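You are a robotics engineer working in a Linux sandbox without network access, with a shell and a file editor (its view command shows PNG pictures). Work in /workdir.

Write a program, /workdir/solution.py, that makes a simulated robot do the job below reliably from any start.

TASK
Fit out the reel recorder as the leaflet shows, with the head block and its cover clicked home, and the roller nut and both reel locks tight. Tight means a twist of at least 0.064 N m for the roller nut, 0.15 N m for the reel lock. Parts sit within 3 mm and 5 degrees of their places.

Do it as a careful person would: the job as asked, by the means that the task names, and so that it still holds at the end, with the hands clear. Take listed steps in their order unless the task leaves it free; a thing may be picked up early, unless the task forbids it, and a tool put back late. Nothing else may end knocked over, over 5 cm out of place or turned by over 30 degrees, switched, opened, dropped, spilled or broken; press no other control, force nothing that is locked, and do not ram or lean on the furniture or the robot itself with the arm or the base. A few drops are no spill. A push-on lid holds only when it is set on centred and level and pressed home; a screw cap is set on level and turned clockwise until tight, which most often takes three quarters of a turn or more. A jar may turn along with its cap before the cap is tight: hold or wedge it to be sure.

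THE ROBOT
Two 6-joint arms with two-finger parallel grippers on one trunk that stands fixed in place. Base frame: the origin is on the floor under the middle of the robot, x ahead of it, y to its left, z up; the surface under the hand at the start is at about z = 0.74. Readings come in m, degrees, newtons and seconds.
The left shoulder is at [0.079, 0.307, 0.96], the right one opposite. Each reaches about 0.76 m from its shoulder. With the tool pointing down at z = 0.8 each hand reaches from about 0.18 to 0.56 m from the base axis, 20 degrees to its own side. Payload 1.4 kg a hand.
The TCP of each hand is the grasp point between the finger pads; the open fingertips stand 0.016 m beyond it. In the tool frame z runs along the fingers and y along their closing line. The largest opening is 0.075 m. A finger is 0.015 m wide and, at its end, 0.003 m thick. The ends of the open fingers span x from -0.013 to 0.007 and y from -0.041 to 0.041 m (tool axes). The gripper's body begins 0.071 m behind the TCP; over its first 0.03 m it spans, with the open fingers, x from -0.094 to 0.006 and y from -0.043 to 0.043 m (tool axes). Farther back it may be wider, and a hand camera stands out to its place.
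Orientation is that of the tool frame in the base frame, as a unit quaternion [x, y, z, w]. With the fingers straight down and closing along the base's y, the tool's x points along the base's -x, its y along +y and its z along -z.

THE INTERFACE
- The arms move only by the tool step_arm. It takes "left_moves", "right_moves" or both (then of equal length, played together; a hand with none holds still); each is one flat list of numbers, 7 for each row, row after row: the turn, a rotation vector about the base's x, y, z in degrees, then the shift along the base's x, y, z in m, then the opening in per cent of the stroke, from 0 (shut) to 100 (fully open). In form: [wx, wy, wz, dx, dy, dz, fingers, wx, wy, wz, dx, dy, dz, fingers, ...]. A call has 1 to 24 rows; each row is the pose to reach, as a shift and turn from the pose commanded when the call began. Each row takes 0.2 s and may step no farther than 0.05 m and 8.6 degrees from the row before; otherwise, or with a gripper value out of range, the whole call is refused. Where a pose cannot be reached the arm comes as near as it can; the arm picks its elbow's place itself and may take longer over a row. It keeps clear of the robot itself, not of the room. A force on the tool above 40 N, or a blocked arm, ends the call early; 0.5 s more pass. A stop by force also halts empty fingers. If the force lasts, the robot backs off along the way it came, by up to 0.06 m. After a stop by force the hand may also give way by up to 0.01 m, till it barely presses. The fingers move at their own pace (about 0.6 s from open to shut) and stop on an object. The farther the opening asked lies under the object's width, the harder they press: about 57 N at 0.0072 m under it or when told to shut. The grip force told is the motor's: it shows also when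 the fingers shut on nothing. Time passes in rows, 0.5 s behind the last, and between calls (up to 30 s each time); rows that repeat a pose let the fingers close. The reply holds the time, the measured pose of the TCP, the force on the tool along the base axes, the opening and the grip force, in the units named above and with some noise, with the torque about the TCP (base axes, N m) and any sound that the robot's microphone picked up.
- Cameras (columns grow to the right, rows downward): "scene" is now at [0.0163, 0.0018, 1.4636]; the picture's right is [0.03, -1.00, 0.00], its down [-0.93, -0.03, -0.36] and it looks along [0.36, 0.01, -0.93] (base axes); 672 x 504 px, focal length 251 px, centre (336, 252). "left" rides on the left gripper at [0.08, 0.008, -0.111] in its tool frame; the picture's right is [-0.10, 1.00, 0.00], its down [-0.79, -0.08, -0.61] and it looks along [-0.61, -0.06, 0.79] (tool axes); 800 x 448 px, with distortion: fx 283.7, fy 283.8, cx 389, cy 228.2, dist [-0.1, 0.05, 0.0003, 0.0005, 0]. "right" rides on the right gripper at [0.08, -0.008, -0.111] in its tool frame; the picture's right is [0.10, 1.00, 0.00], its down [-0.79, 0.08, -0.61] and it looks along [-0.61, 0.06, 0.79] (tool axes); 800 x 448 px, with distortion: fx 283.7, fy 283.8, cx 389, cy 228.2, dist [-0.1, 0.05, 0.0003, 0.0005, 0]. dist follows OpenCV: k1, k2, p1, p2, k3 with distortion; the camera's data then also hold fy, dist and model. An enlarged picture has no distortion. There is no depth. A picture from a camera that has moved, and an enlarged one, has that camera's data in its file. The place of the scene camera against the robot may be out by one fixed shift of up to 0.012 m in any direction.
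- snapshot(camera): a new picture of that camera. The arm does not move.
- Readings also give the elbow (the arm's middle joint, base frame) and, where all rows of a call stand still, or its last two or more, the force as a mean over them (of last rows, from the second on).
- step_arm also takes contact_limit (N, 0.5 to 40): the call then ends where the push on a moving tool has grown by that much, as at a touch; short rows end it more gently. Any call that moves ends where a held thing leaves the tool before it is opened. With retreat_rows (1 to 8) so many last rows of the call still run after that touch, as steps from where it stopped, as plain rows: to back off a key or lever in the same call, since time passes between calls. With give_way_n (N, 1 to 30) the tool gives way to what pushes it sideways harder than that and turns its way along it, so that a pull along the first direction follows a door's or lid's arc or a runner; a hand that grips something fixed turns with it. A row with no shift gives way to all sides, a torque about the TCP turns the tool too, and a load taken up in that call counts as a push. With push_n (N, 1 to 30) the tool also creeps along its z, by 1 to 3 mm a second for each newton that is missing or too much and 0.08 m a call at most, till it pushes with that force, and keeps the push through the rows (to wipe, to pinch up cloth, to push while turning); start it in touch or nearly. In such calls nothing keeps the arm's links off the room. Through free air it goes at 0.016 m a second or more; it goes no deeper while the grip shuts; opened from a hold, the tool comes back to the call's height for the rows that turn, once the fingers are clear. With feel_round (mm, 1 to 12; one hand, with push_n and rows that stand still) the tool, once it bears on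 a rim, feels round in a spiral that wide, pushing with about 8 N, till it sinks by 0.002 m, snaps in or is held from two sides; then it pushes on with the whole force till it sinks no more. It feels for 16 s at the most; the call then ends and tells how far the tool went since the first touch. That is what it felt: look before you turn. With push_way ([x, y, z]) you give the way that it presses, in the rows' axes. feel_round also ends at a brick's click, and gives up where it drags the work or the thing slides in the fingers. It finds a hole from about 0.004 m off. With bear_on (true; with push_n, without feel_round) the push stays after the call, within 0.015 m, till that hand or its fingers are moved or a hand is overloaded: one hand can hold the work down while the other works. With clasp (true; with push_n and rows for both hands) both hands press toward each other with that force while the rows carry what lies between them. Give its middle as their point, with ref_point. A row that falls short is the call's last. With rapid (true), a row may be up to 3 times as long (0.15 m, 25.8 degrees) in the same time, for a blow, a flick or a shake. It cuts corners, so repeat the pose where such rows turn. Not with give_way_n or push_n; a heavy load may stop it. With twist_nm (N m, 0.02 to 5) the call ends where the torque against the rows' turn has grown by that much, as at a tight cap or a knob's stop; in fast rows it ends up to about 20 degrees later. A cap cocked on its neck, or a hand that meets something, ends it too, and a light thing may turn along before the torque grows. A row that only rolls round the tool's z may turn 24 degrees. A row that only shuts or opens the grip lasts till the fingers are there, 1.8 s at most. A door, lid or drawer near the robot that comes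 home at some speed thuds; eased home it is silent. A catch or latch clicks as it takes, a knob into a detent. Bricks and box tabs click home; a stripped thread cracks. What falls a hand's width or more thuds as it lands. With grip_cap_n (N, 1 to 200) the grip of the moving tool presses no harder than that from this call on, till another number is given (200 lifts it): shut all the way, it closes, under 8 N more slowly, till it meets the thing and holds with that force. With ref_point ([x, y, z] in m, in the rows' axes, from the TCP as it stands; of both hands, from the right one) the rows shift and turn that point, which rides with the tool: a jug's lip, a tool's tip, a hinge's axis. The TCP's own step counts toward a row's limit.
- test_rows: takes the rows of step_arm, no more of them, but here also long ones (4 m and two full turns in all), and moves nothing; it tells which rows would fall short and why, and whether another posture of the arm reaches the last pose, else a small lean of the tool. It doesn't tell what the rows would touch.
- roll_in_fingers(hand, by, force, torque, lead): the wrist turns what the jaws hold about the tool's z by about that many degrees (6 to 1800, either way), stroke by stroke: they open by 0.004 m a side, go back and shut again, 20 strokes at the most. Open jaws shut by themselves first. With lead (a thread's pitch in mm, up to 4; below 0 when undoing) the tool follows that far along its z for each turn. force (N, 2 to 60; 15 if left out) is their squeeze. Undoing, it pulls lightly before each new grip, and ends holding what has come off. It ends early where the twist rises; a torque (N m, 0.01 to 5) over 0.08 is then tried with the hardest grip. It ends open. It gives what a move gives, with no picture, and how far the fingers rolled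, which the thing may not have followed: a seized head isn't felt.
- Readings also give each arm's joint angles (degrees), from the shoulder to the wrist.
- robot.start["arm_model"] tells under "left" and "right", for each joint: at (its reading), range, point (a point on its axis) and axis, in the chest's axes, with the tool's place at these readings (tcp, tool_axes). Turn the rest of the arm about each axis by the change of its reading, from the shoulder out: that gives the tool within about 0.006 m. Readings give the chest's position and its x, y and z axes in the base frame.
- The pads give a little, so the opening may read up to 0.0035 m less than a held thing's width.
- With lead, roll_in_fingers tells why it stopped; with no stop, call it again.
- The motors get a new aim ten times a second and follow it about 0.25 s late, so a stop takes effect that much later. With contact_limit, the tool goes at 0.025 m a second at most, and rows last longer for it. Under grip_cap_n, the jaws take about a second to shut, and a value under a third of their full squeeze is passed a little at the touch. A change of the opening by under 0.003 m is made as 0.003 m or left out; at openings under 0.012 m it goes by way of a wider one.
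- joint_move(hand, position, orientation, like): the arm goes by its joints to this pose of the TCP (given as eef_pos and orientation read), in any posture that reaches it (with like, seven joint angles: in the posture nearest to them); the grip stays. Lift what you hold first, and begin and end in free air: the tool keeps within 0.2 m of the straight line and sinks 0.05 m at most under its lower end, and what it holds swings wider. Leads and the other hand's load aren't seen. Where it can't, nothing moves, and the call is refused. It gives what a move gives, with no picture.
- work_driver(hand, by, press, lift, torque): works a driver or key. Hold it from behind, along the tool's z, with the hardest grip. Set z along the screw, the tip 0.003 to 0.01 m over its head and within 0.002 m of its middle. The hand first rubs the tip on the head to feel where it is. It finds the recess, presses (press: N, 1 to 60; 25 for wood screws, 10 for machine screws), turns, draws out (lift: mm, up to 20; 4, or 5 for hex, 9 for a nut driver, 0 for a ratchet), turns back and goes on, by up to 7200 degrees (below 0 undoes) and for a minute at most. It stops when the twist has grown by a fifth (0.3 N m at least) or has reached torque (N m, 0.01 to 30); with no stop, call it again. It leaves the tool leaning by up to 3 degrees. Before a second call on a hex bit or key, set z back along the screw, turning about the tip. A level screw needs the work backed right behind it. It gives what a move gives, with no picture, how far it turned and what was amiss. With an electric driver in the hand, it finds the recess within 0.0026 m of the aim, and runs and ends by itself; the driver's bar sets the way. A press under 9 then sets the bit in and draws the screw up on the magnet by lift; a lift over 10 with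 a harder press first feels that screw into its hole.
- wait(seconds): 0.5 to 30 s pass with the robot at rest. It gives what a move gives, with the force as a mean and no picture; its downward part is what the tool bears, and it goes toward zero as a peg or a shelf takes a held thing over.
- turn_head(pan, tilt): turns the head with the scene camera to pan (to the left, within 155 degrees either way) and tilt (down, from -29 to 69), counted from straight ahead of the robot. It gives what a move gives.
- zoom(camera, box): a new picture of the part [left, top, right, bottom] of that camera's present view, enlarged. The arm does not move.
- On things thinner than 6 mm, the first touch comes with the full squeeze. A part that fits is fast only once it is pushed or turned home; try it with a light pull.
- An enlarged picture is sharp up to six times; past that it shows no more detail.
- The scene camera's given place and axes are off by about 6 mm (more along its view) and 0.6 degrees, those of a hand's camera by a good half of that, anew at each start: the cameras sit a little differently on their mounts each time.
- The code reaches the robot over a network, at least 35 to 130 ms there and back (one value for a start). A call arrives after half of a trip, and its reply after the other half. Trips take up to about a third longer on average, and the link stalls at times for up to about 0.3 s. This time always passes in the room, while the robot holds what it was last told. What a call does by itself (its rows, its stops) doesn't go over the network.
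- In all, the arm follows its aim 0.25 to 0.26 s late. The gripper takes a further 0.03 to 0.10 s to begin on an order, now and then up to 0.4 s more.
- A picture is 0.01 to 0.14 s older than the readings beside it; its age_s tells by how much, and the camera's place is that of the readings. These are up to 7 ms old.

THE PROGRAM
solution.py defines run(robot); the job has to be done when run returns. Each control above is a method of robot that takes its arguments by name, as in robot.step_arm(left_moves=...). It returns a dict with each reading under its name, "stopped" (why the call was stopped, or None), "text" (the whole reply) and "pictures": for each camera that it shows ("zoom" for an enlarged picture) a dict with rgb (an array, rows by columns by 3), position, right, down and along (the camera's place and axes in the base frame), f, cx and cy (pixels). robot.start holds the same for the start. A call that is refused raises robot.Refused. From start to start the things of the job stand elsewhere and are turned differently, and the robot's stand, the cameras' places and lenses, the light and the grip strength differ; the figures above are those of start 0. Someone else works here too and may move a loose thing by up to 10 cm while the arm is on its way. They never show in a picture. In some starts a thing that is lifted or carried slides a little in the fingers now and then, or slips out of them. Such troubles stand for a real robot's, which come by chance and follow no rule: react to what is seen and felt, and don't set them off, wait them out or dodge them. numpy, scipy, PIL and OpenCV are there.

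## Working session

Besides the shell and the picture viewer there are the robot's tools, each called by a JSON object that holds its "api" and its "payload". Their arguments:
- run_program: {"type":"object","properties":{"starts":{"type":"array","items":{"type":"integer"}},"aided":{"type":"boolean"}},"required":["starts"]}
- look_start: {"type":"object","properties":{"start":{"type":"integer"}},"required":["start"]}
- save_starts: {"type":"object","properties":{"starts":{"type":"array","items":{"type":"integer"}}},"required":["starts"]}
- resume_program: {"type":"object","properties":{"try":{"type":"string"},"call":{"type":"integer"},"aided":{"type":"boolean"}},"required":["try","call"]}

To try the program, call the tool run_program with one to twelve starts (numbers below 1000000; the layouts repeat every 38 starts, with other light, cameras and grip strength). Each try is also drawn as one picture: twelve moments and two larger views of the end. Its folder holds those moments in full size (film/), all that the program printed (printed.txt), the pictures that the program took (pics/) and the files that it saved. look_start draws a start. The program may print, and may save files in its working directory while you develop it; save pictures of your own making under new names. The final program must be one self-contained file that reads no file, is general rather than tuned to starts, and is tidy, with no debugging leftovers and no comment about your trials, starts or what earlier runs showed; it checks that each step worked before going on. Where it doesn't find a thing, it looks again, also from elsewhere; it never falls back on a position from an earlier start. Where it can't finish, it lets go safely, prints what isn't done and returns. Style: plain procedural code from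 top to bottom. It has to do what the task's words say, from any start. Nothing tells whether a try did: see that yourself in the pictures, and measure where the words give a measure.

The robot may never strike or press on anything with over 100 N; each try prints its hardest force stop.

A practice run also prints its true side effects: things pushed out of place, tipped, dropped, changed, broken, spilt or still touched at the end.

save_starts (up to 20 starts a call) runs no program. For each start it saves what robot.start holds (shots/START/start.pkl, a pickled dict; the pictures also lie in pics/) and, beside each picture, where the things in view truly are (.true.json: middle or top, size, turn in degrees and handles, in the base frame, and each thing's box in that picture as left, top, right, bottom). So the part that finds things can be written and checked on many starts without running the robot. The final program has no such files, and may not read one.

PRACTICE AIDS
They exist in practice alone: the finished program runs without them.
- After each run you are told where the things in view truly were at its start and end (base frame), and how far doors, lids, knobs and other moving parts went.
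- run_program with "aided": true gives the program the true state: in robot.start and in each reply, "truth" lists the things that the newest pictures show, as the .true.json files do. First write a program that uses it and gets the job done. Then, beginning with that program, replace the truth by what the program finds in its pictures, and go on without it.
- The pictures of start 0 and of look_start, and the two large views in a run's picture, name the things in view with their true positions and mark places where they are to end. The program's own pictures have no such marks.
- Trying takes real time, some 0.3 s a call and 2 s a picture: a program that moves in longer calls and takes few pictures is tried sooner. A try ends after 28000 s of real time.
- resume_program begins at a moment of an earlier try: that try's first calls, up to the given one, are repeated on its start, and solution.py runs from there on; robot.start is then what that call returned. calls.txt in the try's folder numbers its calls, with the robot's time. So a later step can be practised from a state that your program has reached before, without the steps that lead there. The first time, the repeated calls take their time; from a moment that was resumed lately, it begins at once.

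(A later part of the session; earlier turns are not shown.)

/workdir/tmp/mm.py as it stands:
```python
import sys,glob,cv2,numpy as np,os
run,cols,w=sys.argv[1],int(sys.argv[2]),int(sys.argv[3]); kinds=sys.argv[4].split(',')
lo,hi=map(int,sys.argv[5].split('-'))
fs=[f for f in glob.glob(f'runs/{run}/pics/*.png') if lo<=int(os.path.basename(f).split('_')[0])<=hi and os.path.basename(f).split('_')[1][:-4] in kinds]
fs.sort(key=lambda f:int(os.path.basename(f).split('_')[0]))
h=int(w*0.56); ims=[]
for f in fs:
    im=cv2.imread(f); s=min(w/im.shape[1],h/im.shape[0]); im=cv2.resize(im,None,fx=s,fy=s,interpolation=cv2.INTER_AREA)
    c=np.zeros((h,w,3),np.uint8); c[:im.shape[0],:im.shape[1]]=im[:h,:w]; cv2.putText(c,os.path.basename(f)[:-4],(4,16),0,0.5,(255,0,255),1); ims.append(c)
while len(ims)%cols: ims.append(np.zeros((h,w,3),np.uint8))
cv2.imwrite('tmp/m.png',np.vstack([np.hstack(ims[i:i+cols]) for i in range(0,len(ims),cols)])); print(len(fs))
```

View /workdir/tmp/m.png

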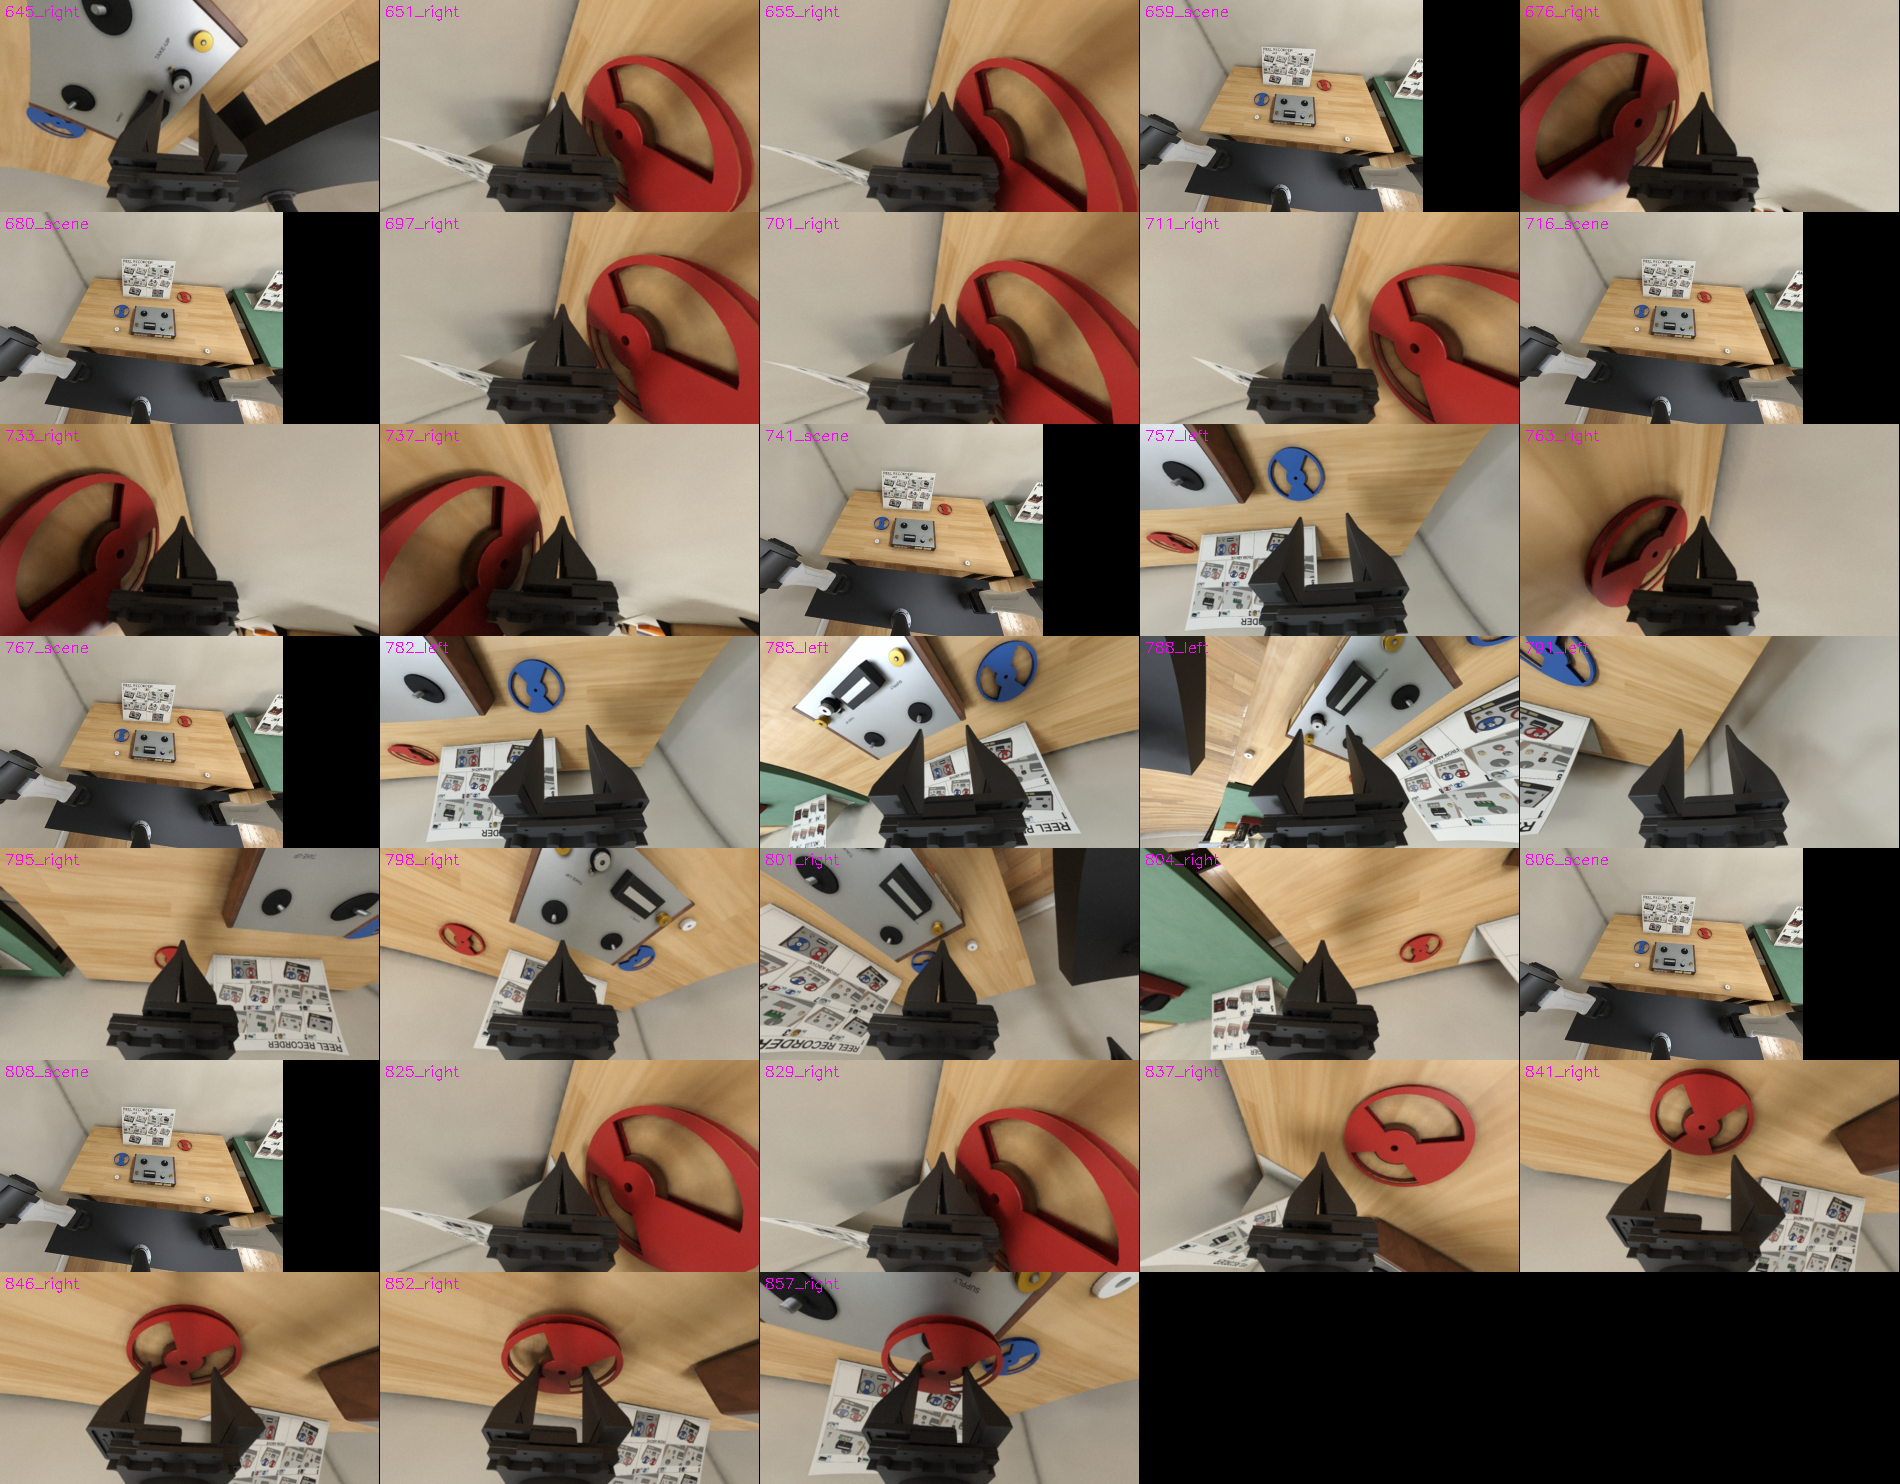

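```bash
cd /workdir; python3 tmp/mm.py 031_start37 5 380 left,right,scene 95-260; cp tmp/m.png tmp/m1.png;  python3 tmp/mm.py 031_start37 5 380 left,right,scene 380-470; cp tmp/m.png tmp/m2.png; python3 tmp/mm.py 031_start32 5 380 left,right,scene 660-780; cp tmp/m.png tmp/m3.png;  python3 tmp/mm.py 031_start30 5 380 left,right,scene 660-760; cp tmp/m.png tmp/m4.png
```

```text
28
12
19
14
```

View /workdir/tmp/m1.png

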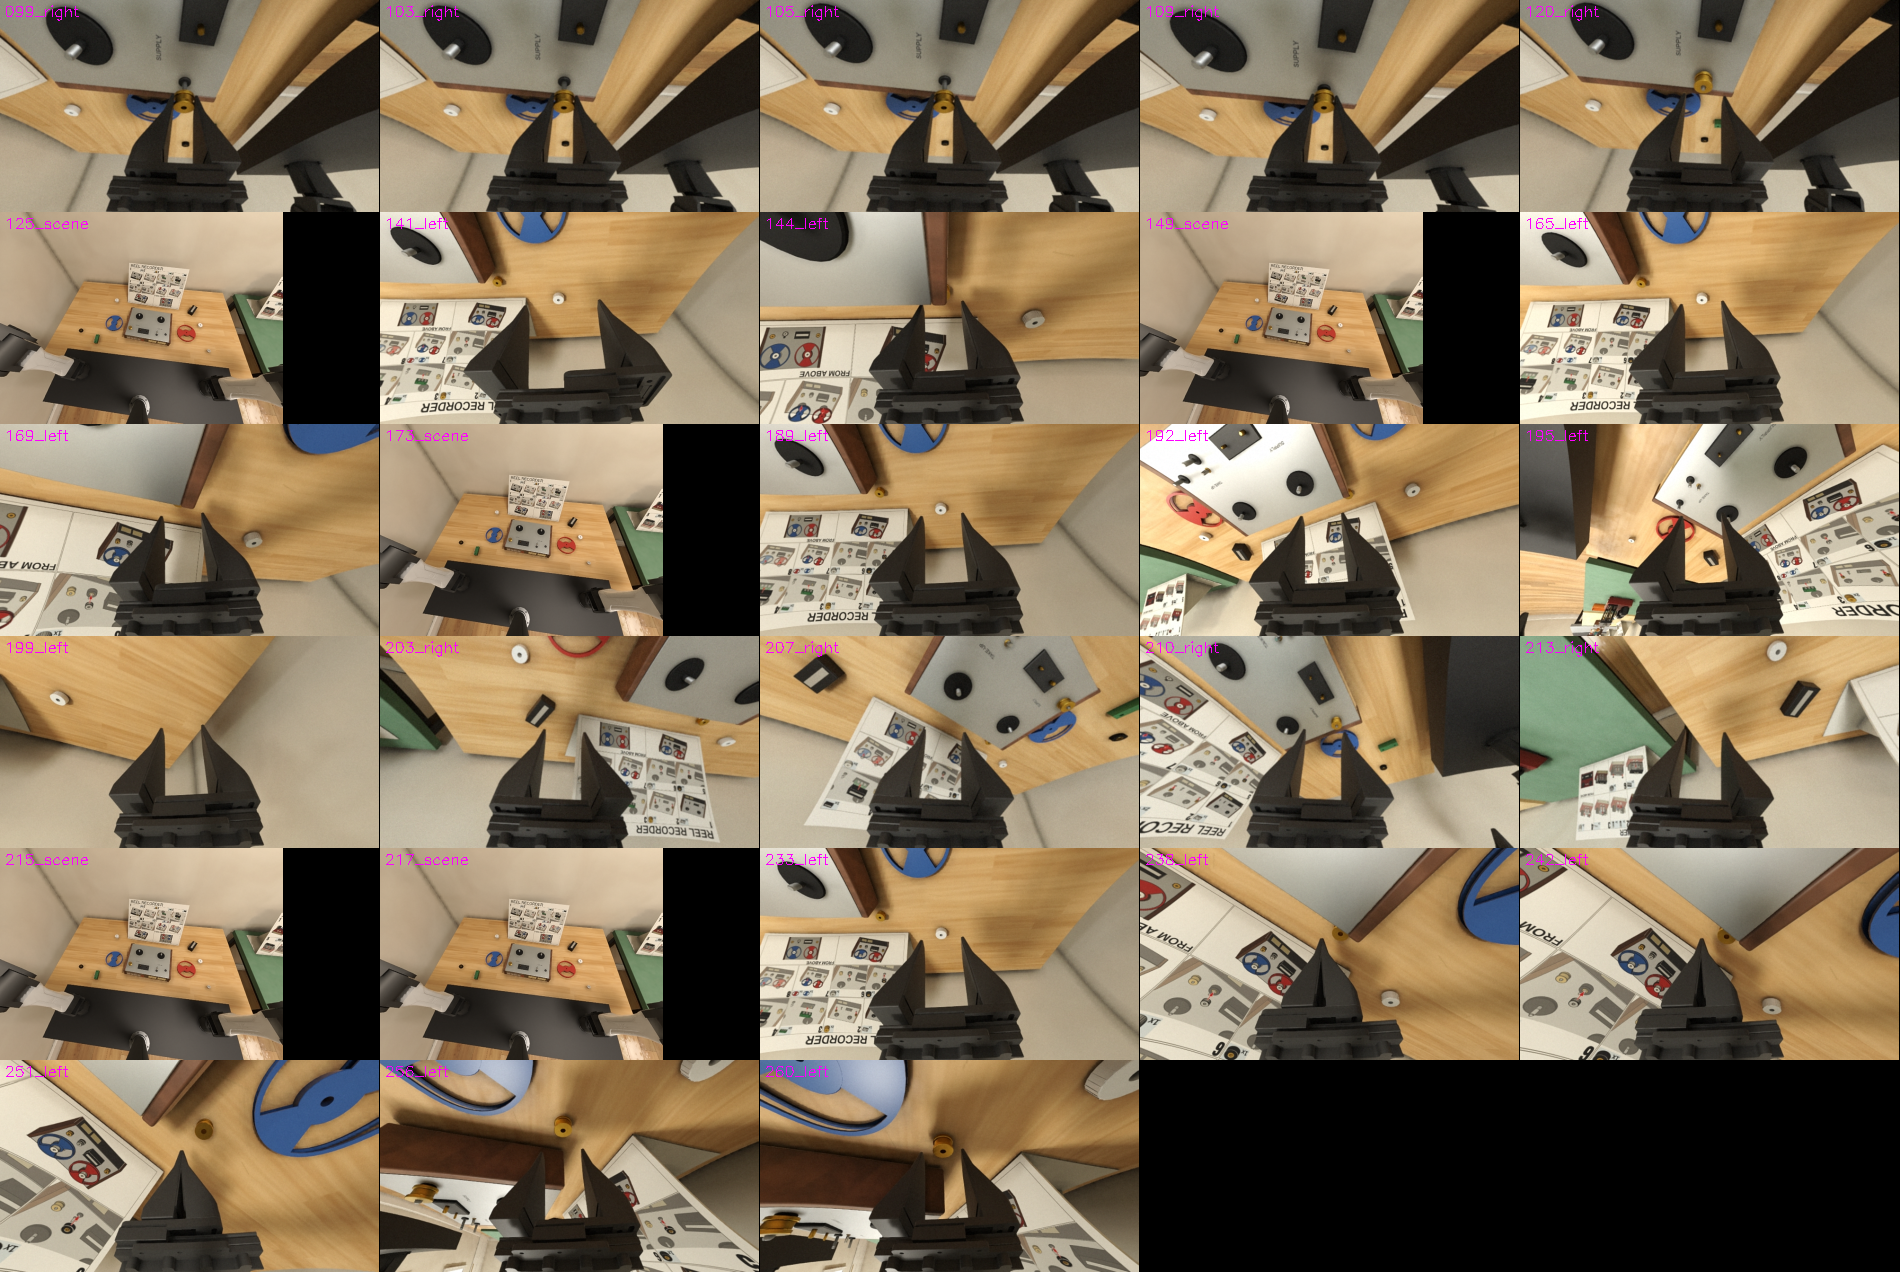

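View /workdir/tmp/m2.png

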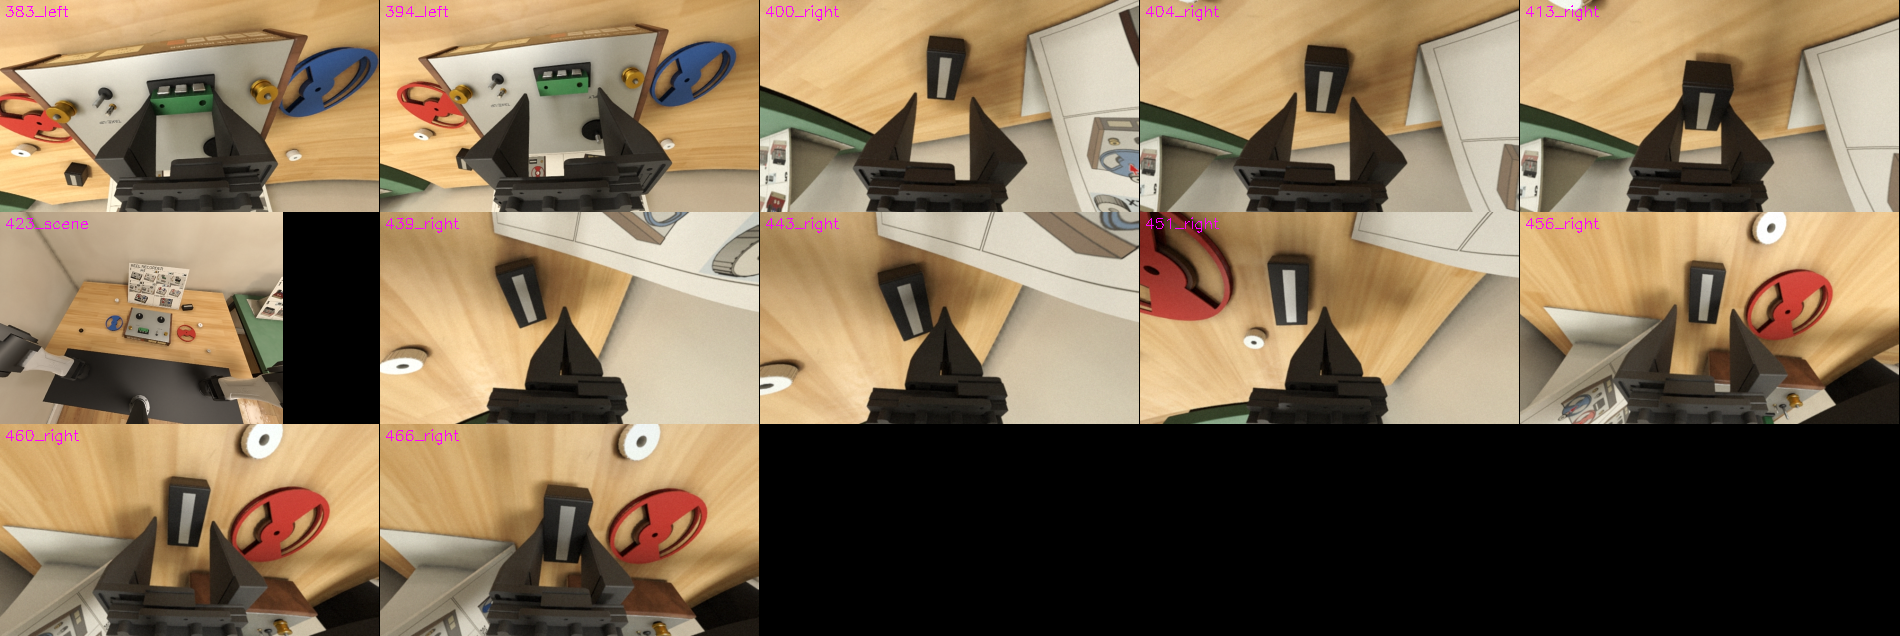

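View /workdir/tmp/m3.png

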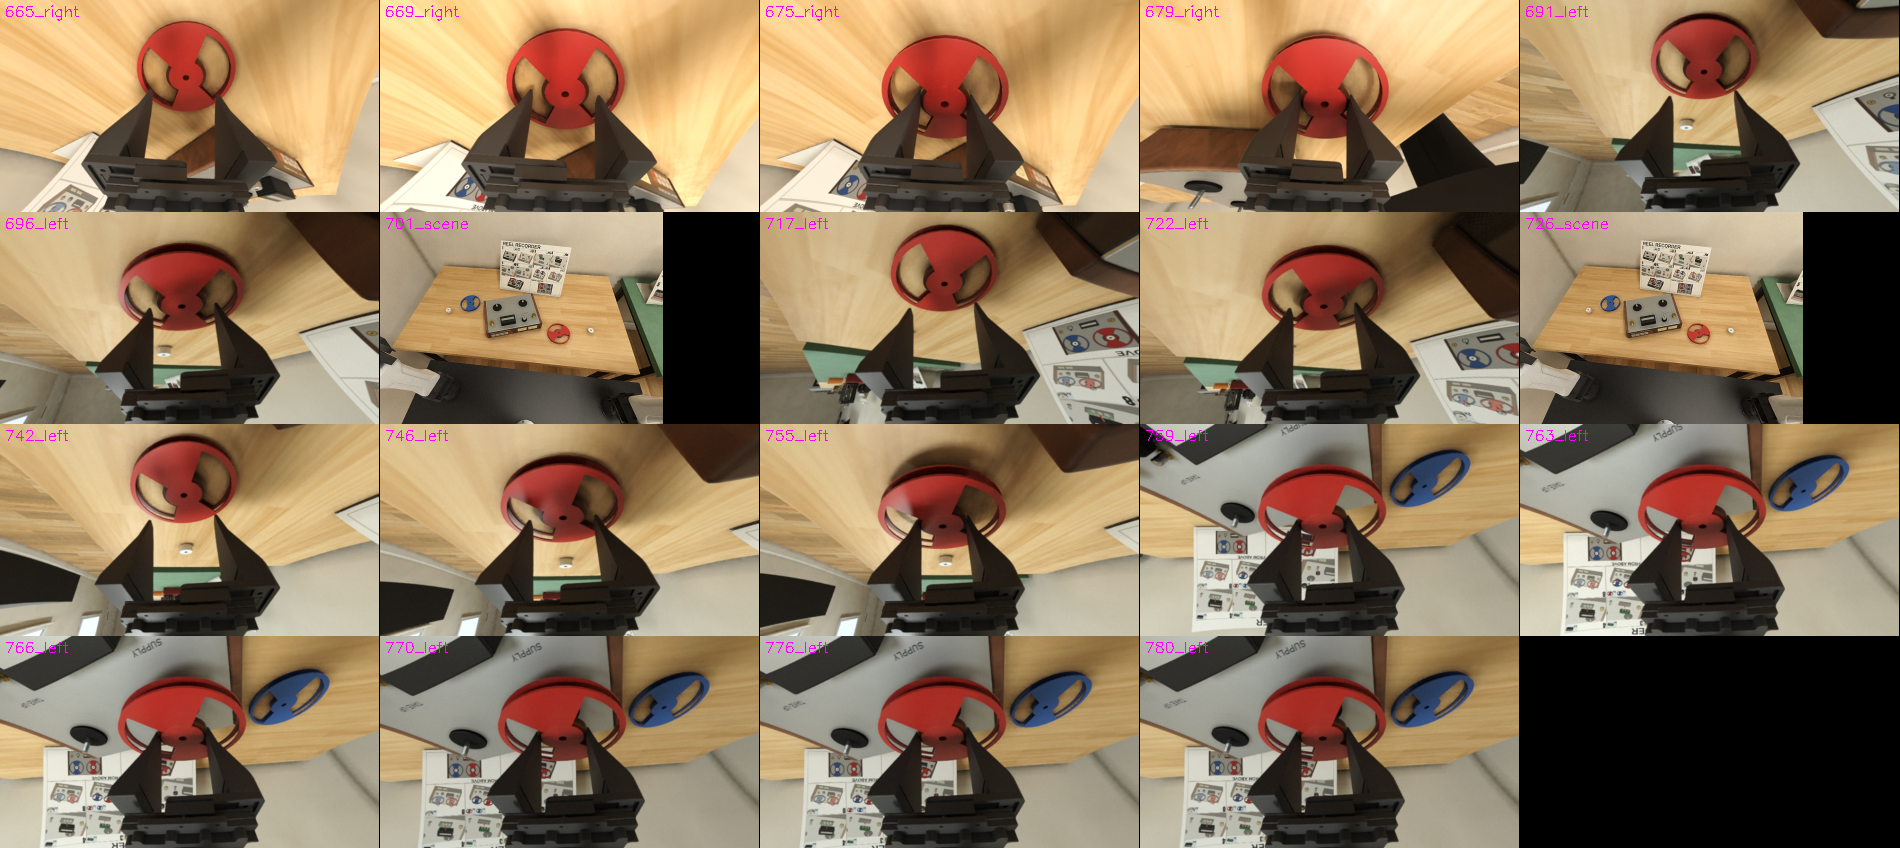

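View /workdir/tmp/m4.png

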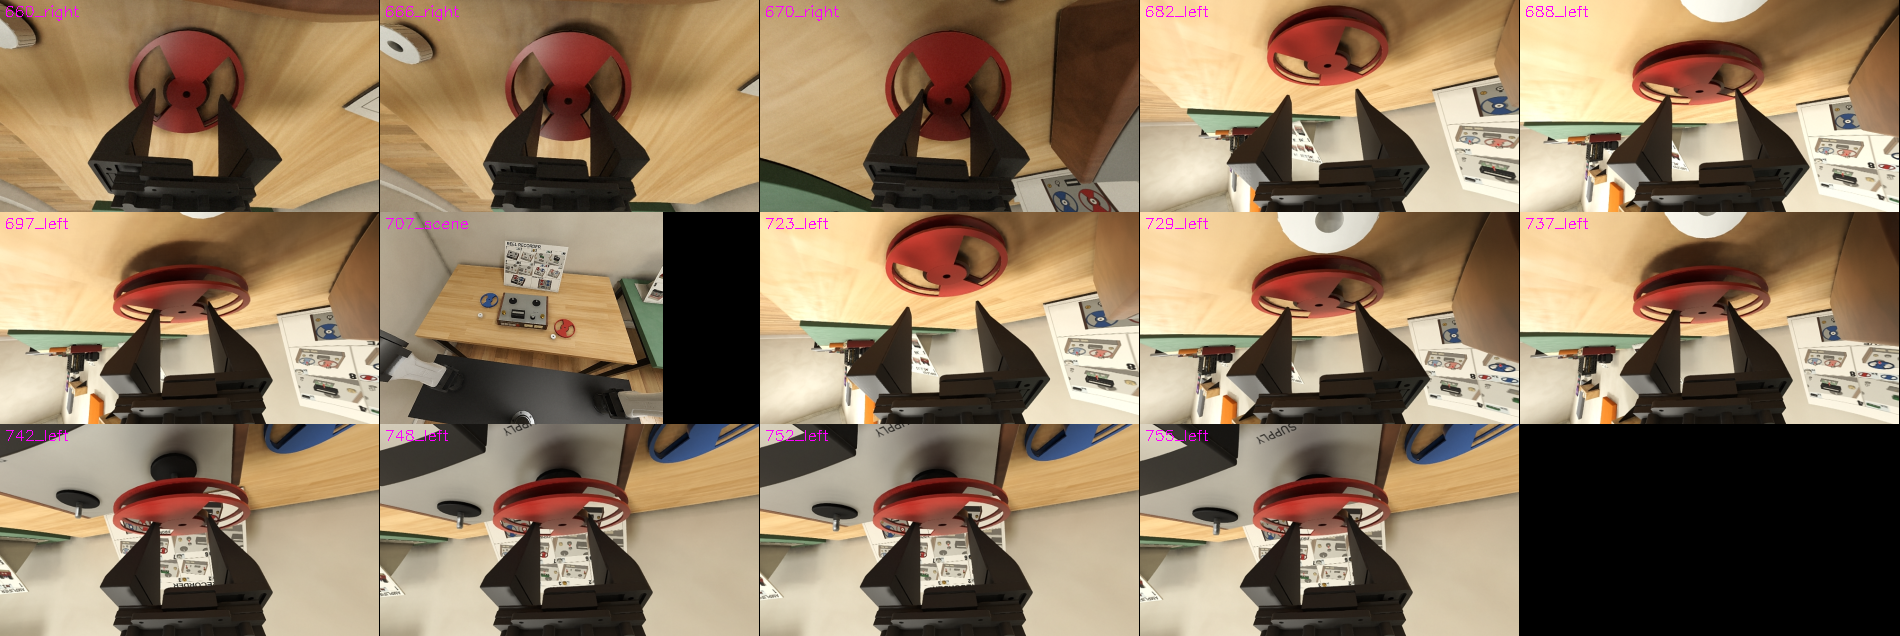

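```bash
cd /workdir; cat dev.py; cat src/c_vision.py
```

```text
import sys,glob,json,pickle,time
sys.path.insert(0,'/workdir')
from core import *
np.set_printoptions(precision=2,suppress=True,linewidth=200)
def rundir(run):
    a=str(run).split('_'); return sorted(glob.glob(f'/workdir/runs/{int(a[0]):03d}_start'+(a[1] if len(a)>1 else '*')))[0]
def loadf(f):
    c=json.load(open(f[:-4]+'.json')); c['rgb']=cv2.imread(f)[:,:,::-1].copy(); v=prepare(c); v.raw=c['rgb']; v.file=f; return v
def load(run,n): return loadf(glob.glob(f'{rundir(run)}/pics/{n:03d}_*.png')[0])
def draw(view,shape,pose,blockers=(),im=None,col=(255,0,0),sp=3):
    im=np.clip(view.rgb,0,255).astype('u1') if im is None else im
    e=outline(view,shape,pose,blockers,sp)
    for u,n in zip(e.spots,e.normals): cv2.circle(im,(int(u[0]*16),int(u[1]*16)),10,col,-1,cv2.LINE_AA,4)
    return im
def sheet(ims,cols=2,out='/workdir/tmp/m.png',w=None):
    if w: ims=[cv2.resize(i,(w,int(i.shape[0]*w/i.shape[1])),interpolation=cv2.INTER_AREA) for i in ims]
    h=max(i.shape[0] for i in ims); W=max(i.shape[1] for i in ims); S=np.zeros((h*((len(ims)+cols-1)//cols),W*cols,3),'u1')
    for j,i in enumerate(ims): S[(j//cols)*h:(j//cols)*h+i.shape[0],(j%cols)*W:(j%cols)*W+i.shape[1]]=i
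    cv2.imwrite(out,S[:,:,::-1])
def tw(M):
    t=to_twist(M); return np.r_[t[:3]*1000,t[3:]/DEG]
def readpose(r,h): return frame(Rotation.from_quat(r[h+'_orientation']).as_matrix(),r[h+'_eef_pos'])
def picmap(run):
    d=rundir(run); files=[f for f in sorted(glob.glob(d+'/pics/*.png'),key=lambda f:int(f.split('/')[-1].split('_')[0])) if '/000_' not in f]
    calls=[int(l.split()[0]) for l in open(d+'/calls.txt') if l.split()[-1] in('snapshot','zoom')]
    return dict(zip(calls[::-1],files[::-1]))
def loadc(run,c): return loadf(picmap(run)[c])


# ---------------------------------------------------------------- pictures

def prepare(picture):
    """A picture with its camera's pose and its colours on a scale that light does not change."""
    axes = np.array([picture["right"], picture["down"], picture["along"]], float).T
    rgb = np.asarray(picture["rgb"], np.float32)
    return SimpleNamespace(
        pose=frame(Rotation.from_matrix(axes).as_matrix(), picture["position"]),
        focal=np.array([picture["f"], picture.get("fy", picture["f"])]),
        centre=np.array([picture["cx"], picture["cy"]]) - 0.5, dist=picture.get("dist"),
        size=np.array(rgb.shape[1::-1]), rgb=cv2.GaussianBlur(rgb, (0, 0), 0.8))


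def pixels(view, points):
    """Where points, given in the camera's frame, show in the picture."""
    flat = points[..., :2] / np.maximum(points[..., 2:], 0.005)
    if view.dist is not None:
        k1, k2, p1, p2 = view.dist[:4]
        x, y = flat[..., 0], flat[..., 1]
        r2 = x * x + y * y
        scale = 1 + k1 * r2 + k2 * r2 * r2
        flat = np.stack([x * scale + 2 * p1 * x * y + p2 * (r2 + 2 * x * x),
                         y * scale + p1 * (r2 + 2 * y * y) + 2 * p2 * x * y], -1)
    return flat * view.focal + view.centre


def colours_at(image, spots):
    spots = np.asarray(spots, np.float32)
    return cv2.remap(image, spots[..., 0], spots[..., 1], cv2.INTER_LINEAR, borderMode=cv2.BORDER_REPLICATE)


def covered(points, eye, shape):
    """Which points lie behind a solid of the shape, seen from the eye."""
    hidden = np.zeros(len(points), bool)
    rays = points - eye
    reach = 1 - 0.6 * MM / norm(rays, axis=1)
    for piece in shape:
        if piece.planes is None:
            continue
        rate = rays @ piece.planes[:, :3].T
        height = piece.planes[:, :3] @ eye + piece.planes[:, 3] + 0.1 * MM
        crossing = -height / np.where(np.abs(rate) < 1e-12, 1e-12, rate)
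        enters = np.where(rate < 0, crossing, 0).max(1)
        leaves = np.where(rate >= 0, crossing, 9).min(1)
        hidden |= enters < np.minimum(leaves, reach)
    return hidden


def silhouette(points):
    """Which corners of a convex solid, given in the camera's frame, lie on its outline."""
    ahead = points.mean(0) / norm(points.mean(0))
    right = np.cross([0, 1, 0], ahead)
    flat = np.c_[points @ right, points @ np.cross(ahead, right)] / np.maximum(points @ ahead, 0.001)[:, None]
    return cv2.convexHull((flat * 1000).astype(np.float32), clockwise=True, returnPoints=False).ravel()


def outline(view, shape, pose, blockers=(), spacing=4.0):
    """Points on the visible edges of a shape, with their pixels and outward normals.

    The pose leads from the shape's frame to the camera's; blockers are in the camera's frame.
    """
    eye = inv(pose)[:3, 3]
    starts, ends, dark = [], [], []
    for piece in shape:
        ring, seen = piece.points, apply(pose, piece.points)
        if piece.dark is None or seen[:, 2].max() < 0.03:
            continue
        if piece.planes is not None:
            ring = ring[silhouette(seen)]
        elif np.cross(ring[1] - ring[0], eye - ring[0])[2] < 0:
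            ring = ring - [0, 0, piece.lip]
        count = len(ring) - (not piece.closed)
        starts.append(ring[:count])
        ends.append(np.roll(ring, -1, 0)[:count])
        dark.append(np.full(count, piece.dark))
    if not starts:
        return SimpleNamespace(points=np.zeros((0, 3)), spots=np.zeros((0, 2)), normals=np.zeros((0, 2)), dark=np.zeros(0))
    starts, ends, dark = np.vstack(starts), np.vstack(ends), np.concatenate(dark)
    depth = np.maximum(norm((starts + ends) / 2 - eye, axis=1), 0.08)
    total = np.r_[0, np.cumsum(norm(ends - starts, axis=1) * view.focal[0] / depth)]
    marks = np.arange(spacing / 2, total[-1], spacing)
    index = np.searchsorted(total, marks) - 1
    runs = (ends - starts)[index]
    points = starts[index] + runs * ((marks - total[index]) / np.diff(total)[index])[:, None]
    seen = apply(pose, points)
    spots = pixels(view, seen)
    along = pixels(view, apply(pose, points + runs * 0.001)) - spots
    normals = np.c_[-along[:, 1], along[:, 0]] / (norm(along, axis=1)[:, None] + 1e-12)
    keep = (seen[:, 2] > 0.03) & (spots > 3).all(1) & (spots < view.size - 4).all(1)
    keep[keep] = ~covered(points[keep], eye, shape) & ~covered(seen[keep], np.zeros(3), blockers)
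    return SimpleNamespace(points=points[keep], spots=spots[keep], normals=normals[keep], dark=dark[index][keep])


def edge_strength(inner, outer, dark):
    """How much two colours differ, in the sense that is expected."""
    change = (outer - inner) / ((outer + inner) / 2 + 25)
    level = (outer.min(-1) - inner.min(-1)) / ((outer.min(-1) + inner.min(-1)) / 2 + 25)
    tint = change - change.mean(-1, keepdims=True)
    either = np.sqrt((change ** 2).mean(-1) + 3 * (tint ** 2).mean(-1))
    return np.where(dark == 0, either, level * dark)


def find_edges(view, edge, reach):
    """For each outline point: the offset along its normal to the best edge, and its strength."""
    steps = np.arange(-math.ceil(reach) - 2, math.ceil(reach) + 2.1, 0.5)
    lines = edge.spots[:, None] + edge.normals[:, None] * steps[None, :, None]
    sideways = edge.normals[:, None, ::-1] * [1, -1]
    profile = sum(colours_at(view.rgb, lines + k * sideways) for k in (-1, 0, 1)) / 3
    inner, outer, steps = profile[:, :-4], profile[:, 4:], steps[2:-2]
    strength = edge_strength(inner, outer, edge.dark[:, None])
    slope = np.where(edge.dark[:, None] == 0, norm(outer - inner, axis=2), (outer.min(2) - inner.min(2)) * edge.dark[:, None])
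    peak = (slope[:, 1:-1] >= slope[:, :-2]) & (slope[:, 1:-1] > slope[:, 2:])
    merit = np.tanh(strength[:, 1:-1] / 0.25) * np.exp(-0.7 * (steps[1:-1] / reach) ** 2) * peak
    best = merit.argmax(1) + 1
    rows = np.arange(len(best))
    before, here, after = (slope[rows, best + k] for k in (-1, 0, 1))
    fine = np.clip(0.5 * (before - after) / np.minimum(before - 2 * here + after, -1e-6), -1, 1)
    return steps[best] + 0.5 * fine, np.where(merit.max(1) > 0, strength[rows, best], 0)


def refine(views, shape, pose, spread, blockers=(), reaches=(6, 4, 2.5, 1.5, 1.0), prior=None):
    """Fits a shape's pose in the camera's frame to the edges in views taken from one place.

    Spread is how far (shift, turn; in the shape's axes) it may lie from the prior; reaches are
    the search lengths in thousandths of a radian times four, about one plain pixel each.
    """
    prior = pose if prior is None else prior
    nudges = [from_twist(1e-5 * unit) for unit in np.eye(6)]
    share = count = 0
    information = np.diag(1 / np.square(spread))
    for reach in reaches:
        found = []
        for view in views:
            edge = outline(view, shape, pose, blockers)
            if len(edge.points):
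                span = max(1.5, reach * view.focal[0] / 284)
                offsets, strength = find_edges(view, edge, span)
                goals = edge.spots + edge.normals * offsets[:, None]
                found.append((view, edge, goals, np.tanh(strength / 0.15) * (strength > 0.04), span))
        if not found:
            return SimpleNamespace(pose=pose, share=0.0, count=0, doubt=np.array(spread))
        for _ in range(4):
            information = np.diag(1 / np.square(spread))
            pull = -information @ to_twist(inv(prior) @ pose)
            good = count = 0
            for view, edge, goals, trust, span in found:
                misses = [((goals - pixels(view, apply(pose @ nudge, edge.points))) * edge.normals).sum(1)
                          for nudge in [np.eye(4)] + nudges]
                slopes = (misses[0][:, None] - np.array(misses[1:]).T) / 1e-5
                width = max(0.6, span / 3)
                weights = trust / (1 + (misses[0] / width) ** 2) ** 2 / (2 * width) ** 2
                information = information + slopes.T @ (slopes * weights[:, None])
                pull = pull + slopes.T @ (weights * misses[0])
                good += ((np.abs(misses[0]) < 0.8 + view.focal[0] / 1200) & (trust > 0)).sum()
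                count += len(trust)
            pose = pose @ from_twist(np.linalg.solve(information, pull))
        share = good / count
    return SimpleNamespace(pose=pose, share=share, count=count, doubt=np.sqrt(np.diag(inv(information))))


def scan(view, shape, pose, reach, step, yaws=(0.0,), blockers=(), keep=3):
    """Slides and turns a shape in its own plane; gives the poses whose outline fits best."""
    ticks = np.arange(-reach, reach + step / 2, step)
    grid = np.stack([*np.meshgrid(ticks, ticks), np.zeros((len(ticks),) * 2)], -1).reshape(-1, 3)
    half = max(1.0, 0.7 * step * view.focal[0] / norm(pose[:3, 3]))
    smooth = cv2.GaussianBlur(view.rgb, (0, 0), 0.6 * half)
    results = []
    for yaw in yaws:
        turned = pose @ turn("z", yaw)
        edge = outline(view, shape, turned, blockers, 2.0)
        if len(edge.points) < 8:
            continue
        pick = np.linspace(0, len(edge.points) - 1, min(120, len(edge.points))).astype(int)
        spots = pixels(view, apply(turned, edge.points[pick])[None] + (grid @ pose[:3, :3].T)[:, None])
        reach_out = edge.normals[pick] * half
        strength = edge_strength(colours_at(smooth, spots - reach_out), colours_at(smooth, spots + reach_out), edge.dark[pick])
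        inside = (spots > 0).all(2) & (spots < view.size).all(2)
        score = (np.tanh(strength / 0.3) * inside).mean(1).reshape(len(ticks), -1).astype(np.float32)
        peaks = np.flatnonzero(score >= cv2.dilate(score, np.ones((5, 5), np.uint8)))
        for index in peaks[np.argsort(-score.ravel()[peaks])[:keep]]:
            results.append((score.ravel()[index], pose @ shift(*grid[index]) @ turn("z", yaw)))
    results.sort(key=lambda result: -result[0])
    return [result[1] for result in results[:keep]]
```

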